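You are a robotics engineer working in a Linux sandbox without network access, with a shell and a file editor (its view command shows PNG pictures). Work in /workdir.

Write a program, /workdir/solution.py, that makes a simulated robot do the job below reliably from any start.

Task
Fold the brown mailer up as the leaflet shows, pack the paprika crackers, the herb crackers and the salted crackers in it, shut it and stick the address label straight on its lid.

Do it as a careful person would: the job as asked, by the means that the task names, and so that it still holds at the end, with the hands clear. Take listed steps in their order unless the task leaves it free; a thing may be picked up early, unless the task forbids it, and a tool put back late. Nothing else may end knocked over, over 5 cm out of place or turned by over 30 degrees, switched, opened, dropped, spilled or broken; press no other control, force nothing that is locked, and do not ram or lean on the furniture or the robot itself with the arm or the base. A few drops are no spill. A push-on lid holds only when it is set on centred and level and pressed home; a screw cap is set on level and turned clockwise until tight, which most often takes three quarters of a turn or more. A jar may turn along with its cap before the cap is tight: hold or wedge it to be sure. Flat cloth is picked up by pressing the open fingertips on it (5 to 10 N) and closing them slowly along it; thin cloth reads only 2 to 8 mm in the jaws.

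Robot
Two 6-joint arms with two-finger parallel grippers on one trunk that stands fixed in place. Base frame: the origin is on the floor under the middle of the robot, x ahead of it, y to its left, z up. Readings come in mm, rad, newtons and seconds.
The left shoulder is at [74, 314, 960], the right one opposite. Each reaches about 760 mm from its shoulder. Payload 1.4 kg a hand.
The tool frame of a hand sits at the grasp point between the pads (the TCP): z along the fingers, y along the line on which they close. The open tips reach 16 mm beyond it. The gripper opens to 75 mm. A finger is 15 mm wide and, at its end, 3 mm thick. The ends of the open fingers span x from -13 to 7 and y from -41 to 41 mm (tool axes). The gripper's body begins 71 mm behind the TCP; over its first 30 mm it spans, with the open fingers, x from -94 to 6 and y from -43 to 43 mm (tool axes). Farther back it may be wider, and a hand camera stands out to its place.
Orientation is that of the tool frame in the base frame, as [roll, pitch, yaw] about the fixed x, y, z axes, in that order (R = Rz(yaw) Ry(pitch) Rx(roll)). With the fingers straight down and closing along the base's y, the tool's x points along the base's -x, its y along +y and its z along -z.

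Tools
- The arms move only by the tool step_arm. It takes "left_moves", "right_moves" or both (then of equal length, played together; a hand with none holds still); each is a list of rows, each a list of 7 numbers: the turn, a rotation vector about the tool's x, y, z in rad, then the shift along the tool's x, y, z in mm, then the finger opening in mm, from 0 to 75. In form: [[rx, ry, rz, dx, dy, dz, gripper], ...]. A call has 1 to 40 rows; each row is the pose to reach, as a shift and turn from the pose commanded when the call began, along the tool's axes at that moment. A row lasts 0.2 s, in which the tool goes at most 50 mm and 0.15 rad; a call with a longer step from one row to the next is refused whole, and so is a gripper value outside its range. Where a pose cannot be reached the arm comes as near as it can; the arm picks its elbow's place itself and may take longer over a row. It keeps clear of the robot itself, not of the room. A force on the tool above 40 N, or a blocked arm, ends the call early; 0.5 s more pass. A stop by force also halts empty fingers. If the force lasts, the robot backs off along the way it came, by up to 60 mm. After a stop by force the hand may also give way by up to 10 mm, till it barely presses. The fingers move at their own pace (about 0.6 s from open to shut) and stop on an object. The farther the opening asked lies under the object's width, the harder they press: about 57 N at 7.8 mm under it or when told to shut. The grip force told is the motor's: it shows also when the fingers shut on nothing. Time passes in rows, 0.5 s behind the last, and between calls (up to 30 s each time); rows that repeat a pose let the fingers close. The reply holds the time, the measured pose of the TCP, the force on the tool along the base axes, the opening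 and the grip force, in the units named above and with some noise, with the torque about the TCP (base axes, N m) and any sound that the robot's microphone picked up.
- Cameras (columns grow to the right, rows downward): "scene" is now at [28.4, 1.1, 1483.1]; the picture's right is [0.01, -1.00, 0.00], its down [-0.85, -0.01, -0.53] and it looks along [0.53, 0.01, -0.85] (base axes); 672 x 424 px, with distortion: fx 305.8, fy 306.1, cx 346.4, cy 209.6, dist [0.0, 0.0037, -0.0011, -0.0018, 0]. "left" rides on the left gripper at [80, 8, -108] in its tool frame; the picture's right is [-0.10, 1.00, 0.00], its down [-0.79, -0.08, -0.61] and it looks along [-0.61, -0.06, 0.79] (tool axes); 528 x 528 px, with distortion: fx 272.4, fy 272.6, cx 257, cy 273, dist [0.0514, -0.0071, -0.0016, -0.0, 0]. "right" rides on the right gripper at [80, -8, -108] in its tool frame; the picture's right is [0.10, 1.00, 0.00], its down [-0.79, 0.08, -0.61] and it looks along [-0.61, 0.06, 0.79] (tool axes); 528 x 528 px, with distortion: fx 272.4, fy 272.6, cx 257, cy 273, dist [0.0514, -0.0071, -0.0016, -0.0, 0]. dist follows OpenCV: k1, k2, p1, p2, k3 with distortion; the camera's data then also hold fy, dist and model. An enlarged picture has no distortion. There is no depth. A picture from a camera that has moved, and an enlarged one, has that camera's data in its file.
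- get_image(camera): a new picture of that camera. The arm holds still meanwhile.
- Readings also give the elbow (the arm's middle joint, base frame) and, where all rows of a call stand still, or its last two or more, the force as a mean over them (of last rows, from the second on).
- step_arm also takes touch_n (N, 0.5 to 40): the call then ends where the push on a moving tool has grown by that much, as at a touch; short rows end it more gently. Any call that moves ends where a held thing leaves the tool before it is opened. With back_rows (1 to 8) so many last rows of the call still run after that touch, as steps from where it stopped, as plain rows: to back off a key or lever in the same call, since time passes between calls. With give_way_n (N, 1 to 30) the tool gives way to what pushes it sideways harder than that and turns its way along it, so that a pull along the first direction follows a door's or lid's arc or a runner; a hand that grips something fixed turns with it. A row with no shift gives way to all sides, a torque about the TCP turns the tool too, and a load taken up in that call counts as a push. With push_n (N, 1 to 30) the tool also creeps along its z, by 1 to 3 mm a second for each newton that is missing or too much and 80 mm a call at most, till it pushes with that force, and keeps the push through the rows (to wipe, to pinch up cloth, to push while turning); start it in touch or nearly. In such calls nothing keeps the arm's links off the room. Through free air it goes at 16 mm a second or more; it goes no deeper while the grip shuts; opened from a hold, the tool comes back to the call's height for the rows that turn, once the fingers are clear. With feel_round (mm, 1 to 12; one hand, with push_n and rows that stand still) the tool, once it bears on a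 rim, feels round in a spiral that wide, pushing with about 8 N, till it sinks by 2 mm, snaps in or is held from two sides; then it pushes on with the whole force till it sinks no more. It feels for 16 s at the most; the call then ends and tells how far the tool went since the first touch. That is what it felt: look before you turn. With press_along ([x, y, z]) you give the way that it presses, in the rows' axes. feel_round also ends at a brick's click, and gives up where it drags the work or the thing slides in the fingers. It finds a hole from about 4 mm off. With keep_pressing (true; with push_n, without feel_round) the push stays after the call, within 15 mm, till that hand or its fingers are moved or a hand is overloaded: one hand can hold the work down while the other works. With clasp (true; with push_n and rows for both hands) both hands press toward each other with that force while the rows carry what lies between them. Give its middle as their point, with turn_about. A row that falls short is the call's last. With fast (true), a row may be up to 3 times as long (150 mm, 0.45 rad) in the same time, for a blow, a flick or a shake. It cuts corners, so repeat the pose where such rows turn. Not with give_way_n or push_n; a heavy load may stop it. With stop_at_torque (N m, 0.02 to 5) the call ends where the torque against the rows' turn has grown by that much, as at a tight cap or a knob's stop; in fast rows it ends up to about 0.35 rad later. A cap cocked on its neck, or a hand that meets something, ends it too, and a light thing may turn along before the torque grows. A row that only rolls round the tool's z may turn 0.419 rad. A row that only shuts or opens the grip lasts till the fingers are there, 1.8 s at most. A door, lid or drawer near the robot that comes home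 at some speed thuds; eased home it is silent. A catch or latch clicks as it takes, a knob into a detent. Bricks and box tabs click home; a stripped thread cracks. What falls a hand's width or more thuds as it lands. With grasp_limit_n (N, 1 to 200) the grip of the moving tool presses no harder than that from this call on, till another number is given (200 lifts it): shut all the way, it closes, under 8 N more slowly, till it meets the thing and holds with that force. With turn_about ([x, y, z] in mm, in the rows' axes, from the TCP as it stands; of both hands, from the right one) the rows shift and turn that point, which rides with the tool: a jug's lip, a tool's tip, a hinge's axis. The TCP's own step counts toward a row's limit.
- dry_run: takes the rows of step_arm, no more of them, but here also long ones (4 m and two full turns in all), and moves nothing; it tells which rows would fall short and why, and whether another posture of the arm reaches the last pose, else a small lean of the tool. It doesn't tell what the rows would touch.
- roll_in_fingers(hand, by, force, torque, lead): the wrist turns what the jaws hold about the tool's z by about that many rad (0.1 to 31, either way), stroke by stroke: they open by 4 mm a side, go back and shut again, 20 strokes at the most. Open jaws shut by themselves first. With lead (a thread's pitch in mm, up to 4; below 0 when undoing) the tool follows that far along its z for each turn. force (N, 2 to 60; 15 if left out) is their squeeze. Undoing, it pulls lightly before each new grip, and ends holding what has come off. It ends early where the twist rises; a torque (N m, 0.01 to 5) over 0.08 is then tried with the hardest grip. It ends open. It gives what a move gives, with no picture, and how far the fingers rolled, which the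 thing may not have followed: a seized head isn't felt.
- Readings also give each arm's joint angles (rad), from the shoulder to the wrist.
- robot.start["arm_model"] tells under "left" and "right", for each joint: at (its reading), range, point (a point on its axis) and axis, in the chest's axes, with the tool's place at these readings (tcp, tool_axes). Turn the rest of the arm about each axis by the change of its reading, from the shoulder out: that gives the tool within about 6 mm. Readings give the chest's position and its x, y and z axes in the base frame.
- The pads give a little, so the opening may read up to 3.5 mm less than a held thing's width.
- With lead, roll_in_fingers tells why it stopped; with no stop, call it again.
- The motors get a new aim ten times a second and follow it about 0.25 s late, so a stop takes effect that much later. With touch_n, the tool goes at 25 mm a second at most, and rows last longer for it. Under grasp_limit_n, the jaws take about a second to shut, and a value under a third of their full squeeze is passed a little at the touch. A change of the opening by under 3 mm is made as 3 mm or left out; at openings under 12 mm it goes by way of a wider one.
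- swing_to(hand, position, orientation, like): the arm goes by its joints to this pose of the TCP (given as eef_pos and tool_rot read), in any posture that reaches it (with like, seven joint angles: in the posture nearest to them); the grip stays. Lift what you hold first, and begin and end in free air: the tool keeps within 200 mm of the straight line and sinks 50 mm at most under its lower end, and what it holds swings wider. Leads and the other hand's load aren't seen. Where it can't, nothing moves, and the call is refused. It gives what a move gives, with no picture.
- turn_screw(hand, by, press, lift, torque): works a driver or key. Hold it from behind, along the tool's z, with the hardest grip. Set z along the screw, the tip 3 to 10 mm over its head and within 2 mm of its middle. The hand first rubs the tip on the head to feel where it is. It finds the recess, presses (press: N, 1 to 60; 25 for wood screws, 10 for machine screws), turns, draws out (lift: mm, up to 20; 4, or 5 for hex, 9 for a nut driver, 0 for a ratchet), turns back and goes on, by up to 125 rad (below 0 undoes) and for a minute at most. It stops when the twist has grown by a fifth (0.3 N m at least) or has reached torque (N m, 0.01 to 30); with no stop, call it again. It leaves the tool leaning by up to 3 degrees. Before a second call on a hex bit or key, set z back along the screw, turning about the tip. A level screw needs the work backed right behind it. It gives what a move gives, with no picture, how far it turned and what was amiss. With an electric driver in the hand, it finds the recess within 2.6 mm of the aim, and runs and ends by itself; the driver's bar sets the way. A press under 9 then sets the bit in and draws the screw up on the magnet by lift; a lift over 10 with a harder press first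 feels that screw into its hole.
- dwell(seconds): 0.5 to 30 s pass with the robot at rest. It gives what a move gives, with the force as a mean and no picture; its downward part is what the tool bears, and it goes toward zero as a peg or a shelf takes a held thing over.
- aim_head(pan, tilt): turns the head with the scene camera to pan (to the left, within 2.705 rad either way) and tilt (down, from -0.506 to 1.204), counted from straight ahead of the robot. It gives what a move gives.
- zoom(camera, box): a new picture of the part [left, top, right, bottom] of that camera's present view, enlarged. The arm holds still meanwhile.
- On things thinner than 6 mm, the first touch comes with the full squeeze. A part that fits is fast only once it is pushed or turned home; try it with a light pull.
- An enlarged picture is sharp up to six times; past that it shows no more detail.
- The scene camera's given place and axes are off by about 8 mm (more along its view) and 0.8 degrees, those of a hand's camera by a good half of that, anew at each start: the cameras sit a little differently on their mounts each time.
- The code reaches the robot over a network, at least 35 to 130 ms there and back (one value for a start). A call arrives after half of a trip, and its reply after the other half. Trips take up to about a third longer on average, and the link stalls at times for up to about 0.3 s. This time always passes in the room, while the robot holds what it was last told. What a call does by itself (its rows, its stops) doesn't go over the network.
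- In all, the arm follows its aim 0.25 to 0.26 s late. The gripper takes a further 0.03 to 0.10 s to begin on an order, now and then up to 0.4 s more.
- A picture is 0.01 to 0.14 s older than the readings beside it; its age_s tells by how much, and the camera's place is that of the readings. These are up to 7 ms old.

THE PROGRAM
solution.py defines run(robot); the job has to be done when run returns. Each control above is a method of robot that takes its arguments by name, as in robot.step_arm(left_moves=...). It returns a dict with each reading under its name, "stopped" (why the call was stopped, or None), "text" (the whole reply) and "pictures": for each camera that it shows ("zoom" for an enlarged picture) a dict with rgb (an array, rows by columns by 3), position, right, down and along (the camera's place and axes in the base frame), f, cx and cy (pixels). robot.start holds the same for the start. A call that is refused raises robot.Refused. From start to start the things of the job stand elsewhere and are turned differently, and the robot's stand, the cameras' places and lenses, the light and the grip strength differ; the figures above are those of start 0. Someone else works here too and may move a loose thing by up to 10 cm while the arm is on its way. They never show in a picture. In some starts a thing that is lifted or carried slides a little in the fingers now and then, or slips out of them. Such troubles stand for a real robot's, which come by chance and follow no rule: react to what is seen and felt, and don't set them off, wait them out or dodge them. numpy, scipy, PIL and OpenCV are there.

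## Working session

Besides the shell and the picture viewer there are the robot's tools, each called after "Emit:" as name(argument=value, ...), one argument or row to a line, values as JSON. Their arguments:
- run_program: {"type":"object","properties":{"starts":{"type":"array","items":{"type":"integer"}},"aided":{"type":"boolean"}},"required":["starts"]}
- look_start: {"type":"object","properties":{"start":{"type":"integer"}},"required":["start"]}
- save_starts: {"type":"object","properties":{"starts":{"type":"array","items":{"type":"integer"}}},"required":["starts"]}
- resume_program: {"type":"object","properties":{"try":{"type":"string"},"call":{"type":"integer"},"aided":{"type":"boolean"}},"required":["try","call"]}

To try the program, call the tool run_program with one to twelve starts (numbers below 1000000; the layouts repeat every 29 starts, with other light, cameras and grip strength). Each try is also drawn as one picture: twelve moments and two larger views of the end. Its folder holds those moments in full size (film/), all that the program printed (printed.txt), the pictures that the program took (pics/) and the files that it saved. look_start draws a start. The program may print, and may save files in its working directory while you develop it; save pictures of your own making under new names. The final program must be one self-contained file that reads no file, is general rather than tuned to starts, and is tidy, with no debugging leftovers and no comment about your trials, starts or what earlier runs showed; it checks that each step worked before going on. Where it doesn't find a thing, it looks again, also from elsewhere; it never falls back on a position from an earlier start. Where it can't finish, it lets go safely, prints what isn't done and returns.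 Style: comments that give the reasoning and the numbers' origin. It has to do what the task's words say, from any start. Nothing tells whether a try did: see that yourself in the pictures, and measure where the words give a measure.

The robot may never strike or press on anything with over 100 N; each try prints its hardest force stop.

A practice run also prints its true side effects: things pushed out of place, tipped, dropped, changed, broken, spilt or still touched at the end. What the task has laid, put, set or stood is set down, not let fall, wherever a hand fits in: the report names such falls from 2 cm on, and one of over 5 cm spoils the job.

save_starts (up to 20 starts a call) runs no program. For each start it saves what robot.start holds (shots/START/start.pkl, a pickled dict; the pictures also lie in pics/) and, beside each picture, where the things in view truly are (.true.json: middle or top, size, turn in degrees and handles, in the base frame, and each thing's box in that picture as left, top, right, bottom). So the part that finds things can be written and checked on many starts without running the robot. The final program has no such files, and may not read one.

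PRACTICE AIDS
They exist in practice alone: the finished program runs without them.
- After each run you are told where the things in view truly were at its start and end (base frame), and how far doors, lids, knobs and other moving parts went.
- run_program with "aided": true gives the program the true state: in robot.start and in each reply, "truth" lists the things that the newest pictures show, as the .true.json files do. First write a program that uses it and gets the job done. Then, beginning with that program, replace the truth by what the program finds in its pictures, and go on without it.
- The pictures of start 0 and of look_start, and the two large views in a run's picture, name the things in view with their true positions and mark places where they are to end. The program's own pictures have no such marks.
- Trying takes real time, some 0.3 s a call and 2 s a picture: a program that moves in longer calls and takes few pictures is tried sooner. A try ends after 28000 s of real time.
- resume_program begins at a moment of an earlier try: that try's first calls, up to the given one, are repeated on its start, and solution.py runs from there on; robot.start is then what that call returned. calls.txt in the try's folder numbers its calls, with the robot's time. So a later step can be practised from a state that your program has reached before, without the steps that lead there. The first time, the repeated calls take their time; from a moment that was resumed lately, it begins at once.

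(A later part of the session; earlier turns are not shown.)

```bash
cd /workdir; ls m; wc -l m/*; cat m/i_pack.py
```

```text
a_geom.py
b_mailer.py
c_motion.py
d_vision.py
e_calib.py
f_plan.py
g_walls.py
h_sides.py
i_pack.py
j_track.py
k_job.py
x_collect.py
x_dev.py
   228 m/a_geom.py
    99 m/b_mailer.py
   382 m/c_motion.py
   168 m/d_vision.py
   176 m/e_calib.py
   141 m/f_plan.py
   298 m/g_walls.py
   284 m/h_sides.py
   393 m/i_pack.py
   198 m/j_track.py
   347 m/k_job.py
    29 m/x_collect.py
   176 m/x_dev.py
  2919 total
# ------------------------------------------------------------------ packing

# The boxes lie side by side, clear of the walls where the lid's wings and tuck flap go in.
# The middle one goes first, since the fingers need a free side to open in.
SLOTS = (0, -49, 49)
PACKER = 'left'  # the tray stands on the left
BOX_WIDTH = 37, 46  # what the jaws read on a box


def box_grip(P, R):
    """For a box with the middle of its underside at P: the hand leans back, away from the upright lid."""
    return at(P + R @ [5, 0, 7], R @ rot(Y, -35) @ DOWN, 62)


def slot_grip(y):
    """At the sides the hand rolls inward a little, so that its outer finger clears the wall."""
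    return opened(box_grip(np.array([4, y, CARD + 2.5 * abs(np.sign(y))]), rot(X, 7 * np.sign(y))), 0)


def set_in(job, y):
    grip = slot_grip(y)
    approach(job, PACKER, shifted(grip, [-25, 0, 100]))
    job.expect_grip(PACKER, *BOX_WIDTH)
    job.go({PACKER: [shifted(grip, [-20, 0, 70]), shifted(grip, 15 * Z)]}, 20)
    job.go({PACKER: [grip, at(force=-Z)]}, 5)
    # The left wing will lean in by 14 degrees, so the open jaws nudge the left box out of its way.
    P = grip.P - 9 * Y * (y > 0)
    job.go({PACKER: [at(opening=47)] * 3 + [at(P)] * 2 + [at(P + [-15, 0, 60]), at(P + [-40, 0, 95])]}, 20)


def best_grip(job, box):
    """The better of the two ways round to grip a box (x, y, height of its underside, turn); None if neither does."""
    P, best = job.axes.T @ (box[:3] - job.origin), (None, 8)
    for turn in (0, 180):
        grip = box_grip(P, rot(Z, box[3] + turn - job.place[2]))
        q, room = job.arms[PACKER].solve(job.origin + (grip.P + [[0, 0, 0], [0, 0, 55]]) @ job.axes.T, job.axes @ grip.R)
        card_gap = hand_gap(grip.P + [[0, 0, 0], [0, 0, 55]], grip.R, 62, card_points(job.angles, ['base'])).min()
        score = min(150 * room.min(), 25, card_gap, job.arms[PACKER].trunk_gap(q[0], 62, NO_LOAD) - 5) - grip.R[0, 0]
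        best = max(best, (grip, score), key=lambda pair: pair[1])
    return best[0]


def pull_closer(job, box):
    """A box beyond the grip's reach is raked toward the robot; leaning forward, the arm reaches further."""
    R = rot(Z, (box[3] + 135) % 90 - 45 - job.place[2])
    depth = CRACKERS[0] if abs(cos(box[3])) > 0.7 else CRACKERS[1]
    P = job.axes.T @ (box[:3] - job.origin) + R @ [depth / 2 + 14, 0, 8]
    rake = at(P, R @ rot(Y, -42) @ DOWN, 32)
    job.move(PACKER, shifted(rake, [-15, 0, 45]))
    job.go({PACKER: [shifted(rake, 16 * Z), rake]}, 8)
    end = shifted(rake, -R[:, 0] * np.clip(box[0] - 535, 40, 130))
    job.go({PACKER: [end, shifted(end, [12, 0, 8]), shifted(end, [12, 0, 60])]}, 12)


def pick_box(job):
    """Take up the next box; one that is out of reach waits till those in front of it are gone."""
    job.overview()
    job.locate_tray()
    boxes = {name: job.find_box(name) for name in BOXES if name not in job.packed}
    boxes = {name: box for name, box in boxes.items() if box is not None}
    if not boxes:
        raise Trouble('the remaining crackers are not to be seen')
    grips = {name: best_grip(job, box) for name, box in boxes.items()}
    name = next((name for name in grips if grips[name]), None)
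    if name is None:
        return pull_closer(job, min(boxes.values(), key=lambda box: box[0]))
    box, grip, arm = boxes[name], grips[name], job.arms[PACKER]
    for _ in range(3):
        job.move(PACKER, shifted(grip, 55 * Z))
        seen = job.find_box_below(name, box)
        grip = best_grip(job, seen)
        if not grip:
            raise Trouble(f'the {name} crackers have got out of reach')
        box, moved = seen, norm(seen[:2] - box[:2])
        if moved < 15:
            break
    job.go({PACKER: [shifted(grip, 25 * Z), grip]}, 15)
    job.go({PACKER: [opened(grip, 0)] * 2}, grasp_limit_n=12)  # holds 25 g well and does not dent the box
    job.expect_grip(PACKER, *BOX_WIDTH)
    arm.burden = Burden(name, 45, arm.row.q)
    job.go({PACKER: [at(grip.P + 60 * Z)]}, 20)


def packing_poses(job):
    job.release()
    job.tray_room = 100  # the hand leans 70 mm over the tray's side to pick a box that lies crosswise
    for y in SLOTS:
        set_in(job, y)
    job.release()
    hold_lid(job, CLOSER)


def pack_one(job):
    arm = job.arms[PACKER]
    if any(job.holds.values()):
        bring(job, packing_poses)
        job.release()
    if not arm.burden:
        job.park()
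        job.look()
        pick_box(job)
    if arm.burden:
        slot = next(y for y in SLOTS if y not in job.packed.values())
        set_in(job, slot)
        job.packed[arm.burden.name], arm.burden = slot, None
        job.park()
        job.check_packed()


# ------------------------------------------------------------------ the lid

HINGE = np.array([WALL_X, 0, CARD / 2 + LID_X - WALL_X])  # of the lid, once the back wall stands
LID_TOP = HINGE[2] + CARD / 2
WING_GRIP = 62, 110, 64  # up, y and slant for lid_grip
WING_CREASED = 28.0  # a wing that rests this far forward can be pushed the rest of the way


def twist_flap(job, hand, flap, grip, furthest, force=(0, 0, 0)):
    """Grip a flap of the upright lid (at up, y and slant, as for lid_grip) and turn it about its crease."""
    def way(angle):
        return lid_grip(hand, flap, {flap: angle}, *grip)
    take(job, hand, way(job.angles[flap]), flap, 34, 55)
    job.go({hand: [loaded(way(angle), force) for angle in np.linspace(job.angles[flap], furthest, 7)[1:]]}, turn=0.13)
    job.go({hand: [way(furthest * share) for share in (0.85, 0.7, 0.56)]}, turn=0.13)
    let_go(job, hand, 24, 45)
    job.angles[flap] = furthest / 2


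def hold_lid(job, hand):
    job.look('lid', hand + ' wing')
    if job.angles[hand + ' wing'] < WING_CREASED:
        take(job, hand, lid_grip(hand, 'lid', job.angles, 60, 72, 65), 'lid', 36, 80)
        job.go({hand: [lid_grip(hand, 'lid', {}, 60, 72, 65)]})
    else:  # on a second try the wing is in the way of that grip, so it is gripped along with the lid
        take_front(job, other(hand))
        bear(job, other(hand))
        fold_wing(job, hand, job.angles['lid'])
        job.go({hand: [lid_pinch(hand, 60)]})
        let_go(job, other(hand))
        job.move(other(hand))
    job.angles['lid'] = 0


def lid_pinch(hand, y, opening=0, push=0, lid=0):
    """Jaws round the lid from its side, the rear finger close behind it. The closer grips high enough for its
    camera to pass over the feeder, the other hand low enough to stay clear of the folding tuck flap."""
    up, y, slant = (62, y + 6, 65) if hand == CLOSER else (50, y, 74)
    way = lid_grip(hand, 'lid', {'lid': lid}, up, y, slant, max(0, opening / 2 - 8.5))
    return at(way.P, way.R, opening, -SIDE[hand] * push * Y)


def fold_wing(job, hand, lid=0):
    """A wing has to rest beyond square to pass inside the side wall, so it is creased and then squeezed flat on the lid."""
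    wing, pinch = hand + ' wing', partial(lid_pinch, hand, lid=lid)
    if job.angles[wing] < WING_CREASED:
        twist_flap(job, hand, wing, WING_GRIP, 93, -1.5 * Z)
        job.go({hand: [drawn_back(lid_grip(hand, wing, {wing: 25}, *WING_GRIP), 60, 30), pinch(145, 36)]}, 20, 0.13)
    else:
        job.move(hand, pinch(150, 36))
    job.look()
    job.go({hand: [pinch(140, 36), pinch(112, 36, 1), pinch(85, 36, 3.5), pinch(60, 36, 3)]}, 12)
    job.go({hand: [pinch(60, 18, 1)] * 2 + [pinch(60)] * 3})
    job.expect_grip(hand, 4, 14)
    job.angles[wing], job.holds[hand] = 172, 'lid and wing'


def lid_axes(slope, tuck):
    """For a lid that slopes up toward the robot: its far crease, and direction and outer normal of lid and tuck flap."""
    along, out = np.array([-cos(slope), 0, sin(slope)]), np.array([sin(slope), 0, cos(slope)])
    return (HINGE + (TUCK_X - LID_X) * along, along, out,
            along * cos(tuck) - out * sin(tuck), along * sin(tuck) + out * cos(tuck))


def across_lid(hand, tilt):
    """Jaws that close along x, tilted toward the robot; leaning aside makes room for the other hand."""
    return rot(Y, -tilt) @ rot(X, -SIDE[hand] * 15) @ rot(Z, -SIDE[hand] * 90) @ DOWN


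def knee(hand, slope, tuck, on_lid, on_flap, force=(0, 0, 0)):
    """Astride the tuck flap's crease: one fingertip on the lid, one on the flap, so far from the crease."""
    crease, along, out, flap, flap_out = lid_axes(slope, tuck)
    rear, fore = crease - on_lid * along + CARD / 2 * out, crease + on_flap * flap + CARD / 2 * flap_out
    span = rear - fore
    tilt = max(6, np.degrees(np.arctan2(span[2], span[0])))
    return at(fore + norm(span) / 2 * rot(Y, -tilt) @ X + SIDE[hand] * 12 * Y, across_lid(hand, tilt), norm(span), force)


def fold_tuck(job, hand):
    """The holder lowers the lid; the other hand then bends the tuck flap well past square."""
    holder = other(hand)

    def held(way, newtons, pushed=at(Z)):
        force = -newtons * Z - pushed.load[:3] * [0.5, 0, 0.5]
        moment = np.cross(way.P - HINGE, force) + np.cross(pushed.P - HINGE, pushed.load[:3])
        return loaded(way, force, -(0.14 + moment[1] / 1000) * Y)  # 0.14 N m keeps the lid's own crease bent
    job.go({holder: [held(lid_pinch(holder, 60, lid=lid), 6) for lid in np.linspace(5, 53, 6)]})
    job.angles['lid'] = 53
    job.look('lid', 'tuck')
    slope, tuck, grip = 90 - job.angles['lid'], job.angles['tuck'], job.aim(holder)
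    job.move(hand, drawn_back(knee(hand, slope, tuck, 24, 38), 45))
    job.go({hand: [drawn_back(knee(hand, slope, tuck, 24, 38), 4)]}, 15)
    ways = []
    for angle, on_lid, on_flap, lid_push, flap_push in (
            (tuck, 24, 38, 1, 0), (tuck + 8, 24, 38, 1.5, 2), (55, 24, 38, 1.5, 3), (65, 24, 38, 1.5, 3.5),
            (75, 24, 38, 1.5, 3.5), (85, 26, 38, 1.5, 3), (95, 28, 37, 2, 2.5), (105, 30, 35, 2, 2), (120, 34, 34, 3, 2)):
        _, _, out, _, flap_out = lid_axes(slope, angle)
        ways.append(knee(hand, slope, max(angle, tuck), on_lid, on_flap, -lid_push * out - flap_push * flap_out))
    job.go({hand: ways, holder: [held(grip, 8, way) for way in ways]}, 6)
    job.go({hand: [drawn_back(ways[-1], 60, 60)], holder: [held(grip, 4)]}, 15)
    job.angles['tuck'], job.tucked = 53, True
    job.move(hand)
    drop_lid(job, holder)


def drop_lid(job, hand):
    """Let go near where the lid comes to rest, or it and its wing would clamp the open jaws."""
    grip = lid_pinch(hand, 60, lid=20)
    job.go({hand: [lid_pinch(hand, 60, lid=(job.angles['lid'] + 23) / 2), grip]})
    job.go({hand: [opened(shifted(grip, -12 * X), 36)] * 3 + [drawn_back(shifted(grip, -12 * X), 90, 36)]}, 15)
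    job.holds[hand] = None
    job.angles.update({'lid': 25, hand + ' wing': 103})


def leave_lid(job, hand):
    job.go({hand: [lid_pinch(hand, 60, 24)] * 2 + [lid_pinch(hand, 90, 30), lid_pinch(hand, 150, 30)]}, 20)
    job.holds[hand], job.angles[hand + ' wing'] = None, 103


def fold_lid_flaps(job, closer):
    """The closer holds the lid at first; the hands then take turns, each holding while it squeezes its wing."""
    second = other(closer)
    bear(job, closer, 5)
    job.look('tuck', 'left wing', 'right wing')
    if job.angles['tuck'] < 28:
        twist_flap(job, second, 'tuck', (TUCK_X - LID_X + 30, 42, 42), 74)
    fold_wing(job, second)
    bear(job, second, 6)
    if job.holds[closer] == 'lid':
        let_go(job, closer, 30, 75)
        job.look(closer + ' wing')
        fold_wing(job, closer)
    leave_lid(job, closer)
    fold_tuck(job, closer)


def prepare_lid(job):
    job.release()
    job.go({PACKER: [at(opening=30)]}, grasp_limit_n=200)
    hold_lid(job, CLOSER)
    bring(job, lambda job: (fold_lid_flaps(job, CLOSER), close_lid(job, CLOSER), job.park(), stick_label(job)))
    fold_lid_flaps(job, CLOSER)
    job.park()
    job.look('lid', 'tuck')


def close_lid(job, hand):
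    """Pushing the tuck flap toward the lid's hinge folds it without lowering the lid; so it gets behind the front wall."""
    helper, s = other(hand), SIDE[hand]
    slope, tuck = 90 - job.angles['lid'], job.angles['tuck']

    def push(slope, tuck, on_lid, on_flap, ahead, down):
        return knee(hand, slope, tuck, on_lid, on_flap, (ahead, 0, -down))

    def backstop(gap, newtons=0):
        return at([WALL_X + 7.5 + gap, s * 12, 42], rot(Y, -8) @ rot(X, s * 58) @ rot(Z, s * 90) @ DOWN, 0, -newtons * X)

    def press(slope, tilt, on_lid, opening, newtons, gap=0):
        crease, along, out, _, _ = lid_axes(slope, 0)
        P = crease - on_lid * along + (CARD / 2 + gap) * out - opening / 2 * rot(Y, -tilt) @ X + s * 12 * Y
        return at(P, across_lid(hand, tilt), opening, -newtons * out)
    approach(job, hand, drawn_back(push(slope, tuck, 24, 40, 0, 0), 40))
    job.go({hand: [drawn_back(push(slope, tuck, 24, 40, 0, 0), 4)]}, 20)
    job.go({hand: [push(slope, tuck, 24, 40, 0, 1), push(slope / 2 + 19, tuck + 8, 24, 40, 0, 2),
                   push(38, tuck + 12, 24, 40, 0, 2)]}, 8)
    job.angles.update(lid=54, tuck=tuck + 10)
    job.move(helper, backstop(25))
    job.go({helper: [backstop(2)]}, 10)
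    stages = ((37, 80, 25, 39, 1, 2), (36, 92, 27, 38, 2.5, 2), (35, 102, 30, 37, 3.5, 1.5), (35, 110, 32, 36, 4.5, 1.5),
              (29, 110, 32, 34, 4.5, 2), (24, 110, 32, 30, 4.5, 2), (19, 108, 30, 25, 4, 2.5))
    job.go({hand: [push(*stage) for stage in stages], helper: [backstop(0, stage[4]) for stage in stages]}, 5)
    job.go({hand: [push(19, 108, 30, 25, 0, 2.5), press(19, 25, 28, 55, 3), press(10, 22, 25, 75, 4),
                   press(0, 22, 22, 75, 6), press(0, 22, 22, 75, 9)], helper: [backstop(0)] * 2 + [backstop(15)]}, 6)
    job.go({hand: [press(0, 22, 22, 75, 0), press(0, 22, 22, 75, 0, 70)]}, 12)
    job.angles.update(lid=90, tuck=89)


def dab(job, hand, points, newtons):
    """Press a fingertip on each of these points of the lid."""
    approach(job, hand, at(points[0] + 25 * Z, rot(X, -SIDE[hand] * 20) @ rot(Y, -10) @ DOWN, 0))
    for P in points:
        job.go({hand: [at(P + 12 * Z), at(P + 4 * Z)] + pressing(P, newtons) + [at(P), at(P + 12 * Z)]}, 12)


def shut(job):
    job.release()
    if job.angles['lid'] < 75:
        close_lid(job, CLOSER)
    else:  # the tuck flap is in, but not right down
        dab(job, CLOSER, [np.array([-35, y, LID_TOP]) for y in (-50, 0, 50)], 12)
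    job.park()
    job.look('lid')
    job.closed = job.angles['lid'] > 86 and job.slits_show()
    if not job.closed:
        job.angles.update(lid=52, tuck=53)  # as both spring back if the flap has missed its slot
        job.look('lid', 'tuck')


# ------------------------------------------------------------------ the label

CLOSER = LABELLER = 'right'  # the feeder stands on the right
LABEL_SPOT = np.array([2, -20, LID_TOP])  # as on the leaflet, beside the print on the lid
BITE = 25.0  # the fingertips grip this far in front of the label's middle, on the part that overhangs the feeder
LABEL_TILT = 30.0  # of the fingers, as the label is laid on; it keeps the hand above the front wall
# A flat grip near the shoulder is at the limit of the elbow or the wrist, unless the hand swings aside
# about the jaws' line; far to the right, it also has to turn its camera to the other side.
LABEL_HOLDS = [rot(Z, swing) @ frame(X, camera * Z) for swing, camera in ((0, -1), (-15, -1), (-30, -1), (20, 1))]


def label_grip(middle, axes, tilt, hold):
    """Jaws above and below the label."""
    return at(middle - BITE * axes[:, 0], axes @ rot(Y, tilt) @ hold, 0)


def choose_label_grip(job, middle, axes):
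    """Tilt and hold of the flattest grip that keeps the joints 0.15 rad from their limits, at the feeder and on the lid."""
    def room(choice):
        ways = drawn_back(label_grip(middle, axes, *choice), 45), label_grip(LABEL_SPOT, np.eye(3), LABEL_TILT, choice[1])
        return min(0.15, *(job.arms[LABELLER].solve(job.origin + job.axes @ way.P, job.axes @ way.R)[1] for way in ways))
    return max(product((30, 40, 50), LABEL_HOLDS), key=room)


def peel_label(job):
    hand, arm = LABELLER, job.arms[LABELLER]
    for _ in range(2):
        job.park()
        place = job.find_label()
        middle, axes = job.axes.T @ [*(place - job.place)[:2], FEEDER[2]], rot(Z, place[2] - job.place[2])
        tilt, job.label_hold = choose_label_grip(job, middle, axes)
        grip = label_grip(middle, axes, tilt, job.label_hold)
        job.move(hand, drawn_back(grip, 45, 44))
        if job.label_ahead(hand, place):
            break
    job.go({hand: [opened(grip, 44)]}, 10)
    # The jaws tip the label's end up about a line some 14 mm ahead of them, so the hand has to rise with it.
    rise = 14 * sin(tilt) * axes @ rot(Y, tilt) @ Z
    with suppress(Trouble):  # after a jolt the jaws are simply shut where they are
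        job.go({hand: [at(grip.P + min(1, k / 4) * rise, None, 44 - 5.5 * k) for k in range(1, 9)]})
    job.go({hand: [at(opening=0)] * 3})
    arm.burden = Burden('label', 70, arm.row.q)
    job.go({hand: [shifted(grip, [3, 0, 18]), shifted(grip, [-5, 0, 32])]}, 5)
    job.go({hand: [shifted(grip, [-5, 0, 90])]}, 15)


def stick_label(job):
    """The label's far end touches first; the other hand holds it down while the sticky jaws come away."""
    hand, helper = LABELLER, other(LABELLER)
    grip = label_grip(LABEL_SPOT, np.eye(3), LABEL_TILT, job.label_hold)
    finger = at(LABEL_SPOT + [21, 14, 0], rot(X, -50) @ rot(Y, -5) @ rot(Z, -90) @ DOWN, 0)
    approach(job, hand, shifted(grip, [5, 0, 75]))
    job.go({hand: [shifted(grip, [8, 0, 48])]}, 8)
    slip = job.label_in_jaws(hand)
    if slip is not None and (np.abs(slip) > (6, 6, 3)).any():  # less than that is the measurement's own error
        grip = turned(shifted(grip, -slip * [1, 1, 0]), rot(rot(Y, LABEL_TILT) @ Z, -slip[2]), LABEL_SPOT)
        job.go({hand: [shifted(grip, [8, 0, 48])] * 2}, 8)
    job.go({hand: [shifted(grip, [8, 0, 36])]}, 8)
    job.go({hand: [shifted(grip, [4, 0, 20]), shifted(grip, [1, 0, 6])]}, 4)
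    job.move(helper, shifted(finger, [0, 20, 50]))
    job.go({helper: [shifted(finger, 10 * Z)]}, 15)
    job.go({helper: pressing(finger.P, 9)}, 3)
    job.arms[hand].burden = None
    job.go({hand: [at(opening=8)] * 2 + [at(grip.P + [-10, 0, 8]), at(grip.P + [-35, 0, 12])]}, 4)
    job.go({hand: [at(grip.P + [-42, -20, 55])], helper: [finger, shifted(finger, 12 * Z)]}, 15)
    job.move(hand)


def put_label_on(job):
    if not job.arms[LABELLER].burden:
        job.park()
        job.look()
        if job.find_label_on_lid() is None:
            peel_label(job)
    if job.arms[LABELLER].burden:
        stick_label(job)
    dab(job, other(LABELLER), [LABEL_SPOT + x * X for x in (32, 16, 0, -16, -32)], 7)  # from the end that sticks already
    job.park()
    job.look()
    place = job.find_label_on_lid()
    if place is None:
        raise Trouble('the label is not on the lid')
    job.labelled = True
    print(f'The label lies {abs(place[2] - job.place[2]):.1f} degrees from straight.')
```

```bash
cd /workdir; cat q20.py; cat mk.sh; cat fake.py
```

```text
import sys; sys.argv=['x']; src=open('fake.py').read(); exec(src[:src.index('for k in (range(15)')])
j=Fake(R0(27)); j.setup(27); arm=j.arms['right']
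for cam in (-1,1):
  for swing in (-60,-45,-30,-15,0,20,40,60):
    hold=rot(Z,swing)@frame(X,cam*Z); o=[]
    for tilt in (30,40,50,60):
        g=label_grip(np.array([281,-518,815.]),rot(Z,6),tilt,hold); W=[g,drawn_back(g,45),shifted(g,[-5,0,90])]
        q,room=arm.solve(np.array([w.P for w in W]),g.R); B=arm.balls(q,[44]*3)
        o.append('%5.2f t%3d f%3d'%(room.min(),arm.trunk_gap(q,[44]*3,NO_LOAD).min(),(np.where(NEAR_TIP,99,block_gap(B,j.things['feeder']))-RADII).min()))
    g=label_grip(LABEL_SPOT,np.eye(3),30,hold); r=[]
    for pl in ((410,-64,-5),(410,-64,15),(420,-18,0)):
        q,room=arm.solve(np.r_[pl[:2],740]+rot(Z,pl[2])@g.P,rot(Z,pl[2])@g.R); r.append('%.2f'%room)
    print('%2d %3d'%(cam,swing),' | '.join(o),' lid',*r)
# usage: bash mk.sh "dict(...)"  -> dev build; no argument -> final build
cd /workdir
if [ -z "$1" ]; then cat m/[a-w]_*.py > solution.py; else (cat m/[a-w]_*.py; echo "CFG=$1"; cat m/x_dev.py) > solution.py; fi
python3 -c "exec(open('solution.py').read())" && wc -l solution.py
exec(open('ld.py').read())
import json,traceback
EDGE=dict(zip(range(15),[335,285,335,285,285,285,335,285,235,335,235,285,285,335,335]))
LAB=[(492,-350,-90),(424,-404,-94),(420,-218,-96),(426,-414,-91),(426,-313,-87),(442,-450,-90),(455,-264,-96),(401,-464,-95),(392,-450,-90),(443,-384,-73),(378,-371,-82),(411,-412,-89),(386,-326,-77),(481,-458,-88),(422,-237,-91)]
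BL=[(451,-2,13),(408,-48,-3),(477,116,8),(434,-57,4),(426,41,-11),(450,-120,0),(477,101,15),(409,-101,22),(393,-52,4),(451,20,-8),(350,-6,4),(387,-7,13),(426,37,7),(455,-81,-6),(468,118,5)]
class R0:
    Refused=KeyError
    def __init__(s,k): s.start=pickle.load(open(f'shots/{k}/start.pkl','rb'))
_cheap=cheapest
class Fake(Job):
    def setup(s,k):
        T=json.load(open(glob.glob(f'shots/{k}/pics/*scene*.true.json')[0])); T=T if isinstance(T,list) else T.get('things',T)
        s.bx={t['name'].split()[0]:np.array([*t['centre'][:2],744,t['yaw']]) for t in T if 'crackers' in t['name']}
        s.place=np.array(BL[k],float); s.edge_x=EDGE[k]; s.lab=np.array(LAB[k])+[0,0,90.]; s.eyes=True; s.t=0; s.out=[]; s.mm=0; s.progress=1
        d=s.bx['salted']-s.bx['paprika']; s.things['tray']=Block(np.r_[s.bx['herb'][:2],751],rot(Z,np.degrees(np.arctan2(d[1],d[0]))),TRAY/2); s.locate_feeder(s.lab)
        s.things['leaflet']=Block(np.array([(s.card()@s.axes.T+s.origin)[:,0].max()+145,s.place[1],890]),np.eye(3),np.array([100,240,150]))
        for h,a in s.arms.items(): a.rest_at(park_joints(a.side),75)
        s.lead=choose_lead(s)
    def look(s,*d): s.t+=.7
    def expect_grip(s,*a): s.heard+='click'
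    def expect_at(s,*a): pass
    def stays_put(s): return True
    def label_in_jaws(s,h): return np.zeros(3)
    def width(s,h): return 9
    def overview(s): pass
    def locate_tray(s): pass
    def check_packed(s): pass
    def find_label_on_lid(s): s.ll=getattr(s,'ll',0)+1; return s.place if s.ll>1 else None
    def find_box(s,n): return s.bx[n]
    def find_box_below(s,n,b): return b
    def find_label(s): return s.lab
    def label_ahead(s,*a): return True
    def slits_show(s): return True
    def carry(s,*a): super().carry(*a); s.out.append('->(%d,%d,%d)'%tuple(s.place))
    def joints_for(s,h,w):
        try: q=super().joints_for(h,w)
        except Trouble: s.note('REACH',0); return s.arms[h].row.q
        e=np.degrees(norm(log_rot(s.arms[h].pose(q)[1]@(s.axes@w.R).T)))
        if e>3: s.note('limit',-e)
        return q
    def note(s,what,v):
        f=[x.name for x in traceback.extract_stack() if x.filename[-10:] in('g_walls.py','h_sides.py','/i_pack.py') and x.name not in('take','let_go','bring','bring_and','<lambda>','bear','work')]
        k=what+'@'+(f[-1] if f else '?'); s.worst[k]=min(s.worst.get(k,99),v)
    def send(s,rows,opt):
        s.heard+='click'; n=len(next(iter(rows.values()))); s.t+=.2*n+.6; B={}
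        for h,a in s.arms.items():
            r=rows.get(h,[a.row]*n); B[h]=a.balls(np.array([x.q for x in r]),[x.opening for x in r]); a.row=r[-1]
            if h in rows:
                for k,bl in dict(s.things,trunk=TRUNK).items():
                    g=(block_gap(B[h],bl)-RADII).min()
                    if g<(15 if k=='trunk' else 4) and not (k=='tray' and len(s.rolled)==2) : s.note(k,g)
                g=(np.where(NEAR_TIP,99,block_gap(B[h],Block(np.array([s.edge_x+400,0,700]),np.eye(3),np.array([400,900,40]))))-RADII).min()
                if g<3: s.note('table',g)
        g=arms_gap(B['left'],B['right']).min()
        if g<3: s.note('arms',g)
        for h,r in rows.items():
            g=(block_gap(arm_balls(SIDE[h],np.array([x.command for x in r]),[x.opening for x in r]),TRUNK)-RADII).min()
            if g<14: s.note('GUARD',g)
        s.reply=dict(s.reply,stopped=None); return n
_pull=pull_closer
def pull_closer(job,box): _pull(job,box); box[0]-=np.clip(box[0]-535,40,130)-14; job.out.append('PULL')
def cheapest(job,r,p):
    x=_cheap(job,r,p); job.cost=x[1]; return x
_bp=best_place
def best_place(job,work,places=None):
    x=_bp(job,work,places)
    if x[1]>60 or os.environ.get("ALL"):
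        r=Rehearsal(job); work(r); pl=x[0]; A=rot(Z,pl[2]); O=np.r_[pl[:2],740]; o=[]; BB={}
        for h in SIDE:
            idx=[i for i,m in enumerate(r.moments) if h in m]; W=[r.moments[i][h] for i in idx]
            if not W: continue
            q,room=job.arms[h].solve(O+np.array([w.P for w in W])@A.T,A@np.array([w.R for w in W])); i=room.argmin(); m=np.minimum(q[i]-LOWEST,HIGHEST-q[i])
            if room[i]<.2: o.append('%s:j%s=%.2f@%d/%d'%(h[0],m.argmin() if m.min()<=room[i]+1e-6 else 'E',room[i],idx[i],len(r.moments)))
            B=job.arms[h].balls(q,[w.opening for w in W]); BB[h]=dict(zip(idx,B))
            for k,bl in dict(job.things,trunk=TRUNK).items():
                g=(block_gap(B,bl)-RADII).min(1)
                if g.min()<14: o.append('%s:%s=%d@%d'%(h[0],k,g.min(),idx[g.argmin()]))
        if len(BB)==2:
            g={i:arms_gap(BB['left'][i],BB['right'][i]) for i in BB['left'] if i in BB['right']}
            if g and min(g.values())<5: o.append('arms=%d@%d'%(min(g.values()),min(g,key=g.get)))
        for ang in (job.angles,r.angles):
          for k,bl in job.things.items():
            g=block_gap(card_points(ang)@A.T+O,bl).min()
            if g<10: o.append('card:%s=%d'%(k,g))
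        job.out.append('[%d %s]'%(x[1],' '.join(dict.fromkeys(o))))
    return x
EDGE[27]=195; LAB+=[None]*12+[(281,-518,-84)]; BL+=[None]*12+[(335,-104,0)]
EDGE[28]=285; LAB+=[(434,-407,-90)]; BL+=[(418,-8,17)]
for k in (range(15) if len(sys.argv)<2 else map(int,sys.argv[1:])):
    j=Fake(R0(k)); j.setup(k); print('== layout',k,BL[k],'edge',EDGE[k],'label',LAB[k]); c0=time.process_time()
    for it in range(int(os.environ.get("N",22))):
        if j.progress>=len(j.steps()): break
        name,work,_=j.steps()[j.progress]; j.worst={}; j.out=[]; t=j.t; c=time.process_time(); work(j); j.progress+=bool(j.steps()[j.progress][2])
        if j.out or j.worst: print('  %-12s %3ds+%2d'%(' '.join(w[:5] for w in name.split() if w!='the')[:16],j.t-t,time.process_time()-c),*j.out,*['%s=%d'%x for x in j.worst.items()])
    print('  total %d s + cpu %d'%(j.t,time.process_time()-c0))
```

```bash
cd /workdir; cat m/c_motion.py
```

```text
# ------------------------------------------------------------------ moving

# A waypoint: fingertip point, tool axes, opening, and the force (N) and moment (N m) that
# the hand is to put on the card, all in the mailer's frame. None keeps what was before.
At = namedtuple('At', 'P R opening load')
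# One row of a move: the joints to command, the true joints they lead to, the opening,
# on which side of its friction each joint sits (-1 to 1), and the load.
Row = namedtuple('Row', 'command q opening drag load')

# A carried thing: its name, how far it reaches from the fingertips, and the joints at which it was taken.
Burden = namedtuple('Burden', 'name radius taken_at')

# Friction stops each joint this far short of its command, and the motors act as springs
# (N m per rad); both come from comparing commands with readings.
FRICTION = np.radians([0.12, 0.71, 0.45, 0.33, 0.41, 0.28])
BACKLASH = np.radians([0.11, 0.03, 0, 0, 0, 0.03])  # by this the true joint trails its reading as well
STIFFNESS = np.array([80.0, 80, 80, 10, 10, 10])
NO_LOAD = np.zeros(6)


def at(P=None, R=None, opening=None, force=(0, 0, 0), moment=(0, 0, 0)):
    return At(None if P is None else np.asarray(P, float), R, opening, np.r_[force, moment].astype(float))


def loaded(way, force=(0, 0, 0), moment=(0, 0, 0)):
    return at(*way[:3], force, moment)


def opened(way, opening):
    return way._replace(opening=opening)


def filled(way, last):
    return At(*(old if new is None else new for old, new in zip(last, way)))


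def turned(way, R, about):
    return way._replace(P=about + R @ (way.P - about), R=R @ way.R)


def shifted(way, by):
    return way._replace(P=way.P + by)


def drawn_back(way, by, opening=None):
    return at(way.P - by * way.R[:, 2], way.R, way.opening if opening is None else opening)


def pressing(P, newtons):
    """Bear down on P in small steps; a sudden load would trip the force stop."""
    return [at(P, force=-f * Z) for f in np.linspace(0, newtons, int(newtons / 2.5) + 2)]


def read_joints(side, P, R):
    return inverse(side, np.asarray(P) + TIP * R[:, 2], R)[0]


def park_joints(side):
    """High, and out of the scene camera's view of the table."""
    return np.radians([8 * side, -5, 0, 58, 12 * side, 0])


def tcp_poses(side, q):
    P, R, _, _ = forward(side, q)
    return P - TIP * R[..., 2], R


def joint_steps(side, q0, q1):
    """Joint angles from q0 to q1 in as few rows as step_arm's limits (50 mm, 0.15 rad) allow."""
    count = 1
    while True:
        q = np.linspace(q0, q1, count + 1)
        P, R = tcp_poses(side, q)
        over = max(norm(np.diff(P, axis=0)).max() / 48, norm(log_rot(transposed(R[:-1]) @ R[1:])).max() / 0.145,
                   np.abs(q[1] - q[0]).max() / 0.25)
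        if over <= 1:
            return q[1:]
        count = max(count + 1, int(count * over))


class Arm:
    def __init__(self, side):
        self.side = side
        self.offset, self.sag, self.shift, self.tilt = np.zeros(6), np.zeros(6), np.zeros(3), np.eye(3)  # calibrated
        self.row = None  # the last row played
        self.burden = None  # the loose thing that the hand carries
        self.lost = False  # a stop has reset the robot's command, so it is known only roughly

    @property
    def parked(self):
        return np.abs(self.row.q - park_joints(self.side)).max() < 0.1

    def error(self, q):
        """True joint angles less those read."""
        return self.offset + self.sag * weight_torque(self.side, q)

    def to_room(self, points):
        """The arm's foot sits a little off its stated place."""
        return (points - shoulder(self.side)) @ self.tilt.T + shoulder(self.side) + self.shift

    def pose(self, q):
        P, R, _, _ = forward(self.side, q)
        return self.to_room(P), self.tilt @ R

    def balls(self, q, opening):
        return self.to_room(arm_balls(self.side, q, opening))

    def solve(self, P, R):
        foot = shoulder(self.side)
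        return inverse(self.side, (P - self.shift - foot) @ self.tilt + foot, self.tilt.T @ R)

    def rest_at(self, command, opening):
        self.row = Row(command, command + self.error(command), opening, np.zeros(6), NO_LOAD)

    def deflection(self, q, wrench):
        """How far the joints give way while the fingertips put this force and moment on something."""
        P, _, points, axes = forward(self.side, q)
        torque = apply(np.cross(axes, P[..., None, :] - points), wrench[..., :3]) / 1000 + apply(axes, wrench[..., 3:])
        return torque / STIFFNESS

    def trunk_gap(self, q, opening, wrench):
        """The robot guards its trunk against the commanded pose, which under load lies well beyond the true one."""
        command = q - self.error(q) + self.deflection(q, wrench)
        return (block_gap(arm_balls(self.side, command, opening), TRUNK) - RADII).min(-1)

    def rows_to(self, last, q, opening, drag, load=NO_LOAD, wrench=NO_LOAD):
        """Rows that end truly at q; the command leads by friction and by the wrench's deflection."""
        lead = (FRICTION + BACKLASH) * drag + self.deflection(q, wrench) - self.error(q)
        command = np.clip(q + lead, LOWEST + 0.005, HIGHEST - 0.005)
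        return [Row(c, q, opening, drag, load) for c in joint_steps(self.side, last.command, command)]

    def joints_for(self, P, R):
        """Inverse kinematics that, at a joint's limit, keeps the point and gives up a little of the turn."""
        q, room = self.solve(P, R)
        if room < 0.07:
            def miss(joints):
                there, axes = self.pose(joints)
                return np.r_[there - P, 30 * log_rot(axes @ R.T)]
            low, high = LOWEST + [0, 0, 0.5, 0, 0, 0] + 0.06, HIGHEST - 0.06
            fit = least_squares(miss, np.clip(q, low + 1e-3, high - 1e-3), bounds=(low, high), max_nfev=15)
            if norm(fit.fun[:3]) > 4 or norm(fit.fun[3:]) > 30 * np.radians(14):
                raise Trouble('a pose is out of reach')
            q = fit.x
        return q


class Hands:
    """Both arms, moved in the frame of the mailer, and the room that they have to keep clear of."""

    def __init__(self, robot):
        self.robot, self.reply = robot, robot.start
        self.arms = {hand: Arm(side) for hand, side in SIDE.items()}
        for hand, arm in self.arms.items():
            arm.rest_at(self.reading(hand), self.width(hand))
        self.table_z, self.edge_x = TABLE_Z, 0.0
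        self.things = {}  # obstacles, as blocks
        self.angles = dict.fromkeys(PANELS, 0.0)
        self.place = np.zeros(3)  # x, y and turn of the mailer
        self.holds = dict.fromkeys(SIDE)  # the panel that each hand grips
        self.heard = ''
        self.margin = 0.0  # extra distance to keep from the trunk

    @property
    def origin(self):
        return np.array([*self.place[:2], self.table_z])

    @property
    def axes(self):
        return rot(Z, self.place[2])

    @property
    def edge_line(self):
        """A point of the table's edge and its direction, in the mailer's frame."""
        return self.axes[0] * (self.edge_x - self.place[0]), self.axes[1]

    def card(self):
        return card_points(self.angles)

    def reading(self, hand):
        R = Rotation.from_euler('xyz', self.reply[hand + '_tool_rot']).as_matrix()
        return read_joints(SIDE[hand], self.reply[hand + '_eef_pos'], R)

    def width(self, hand):
        return self.reply[hand + '_grip_width']

    def aim(self, hand):
        """The waypoint that the hand was last sent to, without its load."""
        arm = self.arms[hand]
        return self.waypoint(hand, arm.row.q, arm.row.opening)

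    def waypoint(self, hand, q, opening):
        P, R = self.arms[hand].pose(q)
        return at(self.axes.T @ (P - self.origin), self.axes.T @ R, opening)

    def joints_for(self, hand, way):
        return self.arms[hand].joints_for(self.origin + self.axes @ way.P, self.axes @ way.R)

    def rows_along(self, hand, ways, step, turn):
        arm = self.arms[hand]
        rows, last = [arm.row], self.aim(hand)._replace(load=arm.row.load)
        for way in ways:
            way = filled(way, last)
            twist = log_rot(last.R.T @ way.R)
            count = int(np.ceil(max(1, norm(way.P - last.P) / step, norm(twist) / turn,
                                    norm(way.load[:3] - last.load[:3]) / 5)))
            for k in np.arange(1, count + 1) / count:
                q = self.joints_for(hand, at(last.P + k * (way.P - last.P), last.R @ exp_rot(k * twist)))
                drag = np.clip(rows[-1].drag + (q - rows[-1].q) / np.radians(0.08), -1, 1)
                load = last.load + k * (way.load - last.load)
                rows += arm.rows_to(rows[-1], q, way.opening, drag, load, (load.reshape(2, 3) @ self.axes.T).ravel())
            last = way
        return rows[1:]

    def go(self, ways, step=35, turn=0.11, **options):
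        """Straight lines through each hand's waypoints, at most `step` mm and `turn` rad a row."""
        self.play({hand: self.rows_along(hand, way, step, turn) for hand, way in ways.items()}, **options)

    def play(self, rows, **options):
        """Play rows for one hand or both, in as many calls as it takes."""
        stops = 0
        while rows:
            count = max(len(r) for r in rows.values())
            rows = {hand: r + r[-1:] * (count - len(r)) for hand, r in rows.items()}
            idle = {hand: [arm.row] for hand, arm in self.arms.items() if hand not in rows}
            done = self.send({hand: r[:40] for hand, r in rows.items()}, options)
            stops += bool(self.reply['stopped'])
            if self.reply['stopped'] and stops == 1:  # a last row that was cut short gets one more chance
                done = min(done, count - 1)
            rows = {hand: r[done:] for hand, r in rows.items() if r[done:]}
            if self.reply['stopped']:
                if stops > 4:
                    raise Trouble('the move keeps being stopped')
                # After a harmless stop the hands take up their commands again, also one that only holds the work.
                rows.update({hand: r for hand, r in idle.items() if r[0].load.any()})
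                for hand, (first, *rest) in rows.items():
                    lead_in = joint_steps(SIDE[hand], self.arms[hand].row.command, first.command)
                    rows[hand] = [first._replace(command=c) for c in lead_in] + rest

    def send(self, rows, options):
        """One call of step_arm; returns how many of the rows were played."""
        moves = {}
        for hand, part in rows.items():
            P, R = tcp_poses(SIDE[hand], np.array([row.command for row in [self.arms[hand].row] + part]))
            moves[hand + '_moves'] = np.c_[log_rot(R[0].T @ R[1:]), (P[1:] - P[0]) @ R[0],
                                           np.clip([row.opening for row in part], 0, 75)].tolist()
        try:
            self.reply = self.robot.step_arm(**moves, **options)
        except self.robot.Refused as refusal:
            raise Trouble(f'a move was refused: {refusal}')
        self.heard += ' '.join(line for line in self.reply['text'].split('\n') if line.startswith('heard'))
        stop = self.reply['stopped']
        stopped_in = re.search(r'row (\d+)', stop or '')
        done = min(len(part), int(stopped_in[1])) if stopped_in else len(part)
        for hand, part in rows.items():
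            self.arms[hand].row = part[done - 1]
        if stop:
            for hand in SIDE:
                self.reset(hand)
            # Card that slides between open fingers is taken for a lost load; that is harmless.
            if 'left the tool' not in stop or any(self.arms[hand].burden for hand in rows):
                raise Trouble(f'the arm was stopped: {stop}')
        elif any('out of reach' in key for key in self.reply):
            self.fell_short([hand for hand in rows if any(f'{hand} hand out of reach' in key for key in self.reply)])
        return done

    def reset(self, hand):
        """The robot has made the hand's present pose its command."""
        self.arms[hand].rest_at(self.reading(hand), self.arms[hand].row.opening)
        self.arms[hand].lost = True

    def fell_short(self, hands):
        """The robot has held commands back from its trunk or its other arm; by a little, that does no harm."""
        self.margin += 4
        worst = max(map(self.miss, hands), default=0)
        for hand in hands:
            self.arms[hand].lost = True
            if not self.arms[hand].row.load.any():
                self.reset(hand)
        if worst > 15:
            raise Trouble('a pose is out of reach')

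    def miss(self, hand):
        """How far the fingertips are from where they were sent."""
        return norm(self.waypoint(hand, self.true_joints(hand), 0).P - self.aim(hand).P)

    def carry(self, hand, place, way=None):
        """Slide the mailer to a new place, by the hand that holds it at this waypoint."""
        way, steps = way or self.aim(hand), np.linspace(self.place - place, 0, 4)[1:]
        self.place = np.array(place)
        self.go({hand: [shifted(turned(way, rot(Z, turn), 0), [x, y, 0] @ self.axes) for x, y, turn in steps]}, 15, 0.05)

    def true_joints(self, hand):
        q = self.reading(hand)
        return q + self.arms[hand].error(q)

    def swing(self, hand, command):
        """An absolute move; after it the robot's command is known exactly again."""
        arm = self.arms[hand]
        P, R = tcp_poses(arm.side, command)
        try:
            self.reply = self.robot.swing_to(hand=hand, position=P.tolist(), like=robot_joints(arm.side, command),
                                             orientation=Rotation.from_matrix(R).as_euler('xyz').tolist())
        except self.robot.Refused as refusal:
            raise Trouble(f'a swing was refused: {refusal}')
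        arm.rest_at(command, arm.row.opening)
        arm.lost = False

    def things_gap(self, balls):
        """Least distance from arm balls to what stands on the table."""
        return (np.min([block_gap(balls, block) for block in self.things.values()], 0) - RADII).min(-1)

    def clearance(self, hand, q, opening, card):
        """Least distance from an arm in postures q to the room, the other arm and points of the card."""
        arm, second = self.arms[hand], self.arms[other(hand)]
        balls, card = arm.balls(q, opening), card @ self.axes.T + self.origin
        table = Block(np.array([self.edge_x + 400, 0, self.table_z - 40]), np.eye(3), np.array([400, 900, 43]))
        gaps = [self.things_gap(balls), (block_gap(balls, TRUNK) - RADII).min(-1) - self.margin,
                (block_gap(balls, table) - RADII)[..., ~NEAR_TIP].min(-1),  # the fingertips may touch it
                arms_gap(balls, second.balls(second.row.q, second.row.opening)), hand_gap(*arm.pose(q), opening, card),
                (norm(balls[..., -9:, None, :] - card[::5]).min(-1) - RADII[-9:]).min(-1)]  # the forearm
        if arm.burden:
            gaps.append(norm(arm.pose(q)[0][..., None, :] - card).min(-1) - arm.burden.radius)
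        return np.min(gaps, 0)

    def find_way(self, hand, goal, opening):
        """Postures that lead to the goal: straight if that is clear, else over a few nearby ones."""
        side, start, card = SIDE[hand], self.arms[hand].row.q, self.card()
        along = np.linspace(0, 1, 14)[:, None]
        direct = self.clearance(hand, start + along * (goal - start), opening, card)
        if direct[1:-1].min() >= min(25, direct[0], direct[-1]) and direct[3:-3].min() > 15:
            return [goal]
        nodes = [start, goal, park_joints(side)]
        for q in (start, goal):
            P, R, _, _ = forward(side, q)
            near = [50 * Z, -60 * R[:, 2], 120 * Z - 30 * R[:, 2], 60 * Z + 70 * side * Y, 90 * Z - 70 * X,
                    200 * Z - 60 * X]
            joints, room = inverse(side, P + np.array(near), R)
            nodes += list(joints[room > 0.07])
        nodes = np.array(nodes)
        cost = np.zeros((len(nodes), len(nodes)))
        for i, j in zip(*np.triu_indices(len(nodes), 1)):
            q = nodes[i] + along * (nodes[j] - nodes[i])
            gap = self.clearance(hand, q, opening, card[::2])
            length = norm(np.diff(forward(side, q)[0], axis=0)).sum() + 60 * np.abs(nodes[j] - nodes[i]).max()
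            cost[i, j] = 20 + length * (1 + np.mean(np.maximum(0, 25 - gap) ** 2) / 15 + 50 * (gap[1:-1].min() < 3))
        onward = dijkstra(cost, directed=False, indices=1, return_predecessors=True)[1]
        way = [onward[0]]
        while way[-1] != 1:
            way.append(onward[way[-1]])
        return nodes[way]

    def transit_rows(self, hand, way):
        arm = self.arms[hand]
        goal = park_joints(arm.side) if way is None else self.joints_for(hand, way)
        opening = arm.row.opening if way is None or way.opening is None else way.opening
        rows = [arm.row]
        postures = self.find_way(hand, goal, max(opening, arm.row.opening))
        for k, q in enumerate(postures):
            rows += arm.rows_to(rows[-1], q, opening if k >= len(postures) - 2 else arm.row.opening,
                                np.sign(q - rows[-1].q))
        return rows[1:]

    def move(self, hand, way=None):
        """Bring a hand through free air to a waypoint, or with none to its parking place."""
        arm = self.arms[hand]
        self.play({hand: self.transit_rows(hand, way)})
        if arm.lost:
            with suppress(Trouble):  # the next transit tries again
                self.swing(hand, arm.row.command)

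    def park(self):
        for hand, arm in self.arms.items():
            if arm.lost or not arm.parked:
                self.move(hand)


def arms_gap(one, two):
    """Distance between two arms, less 10 mm for the corners that their balls leave out."""
    gaps = norm(one[..., FEW, None, :] - two[..., None, FEW, :]) - RADII[FEW, None] - RADII[FEW]
    return gaps.min((-1, -2)) - 10
```

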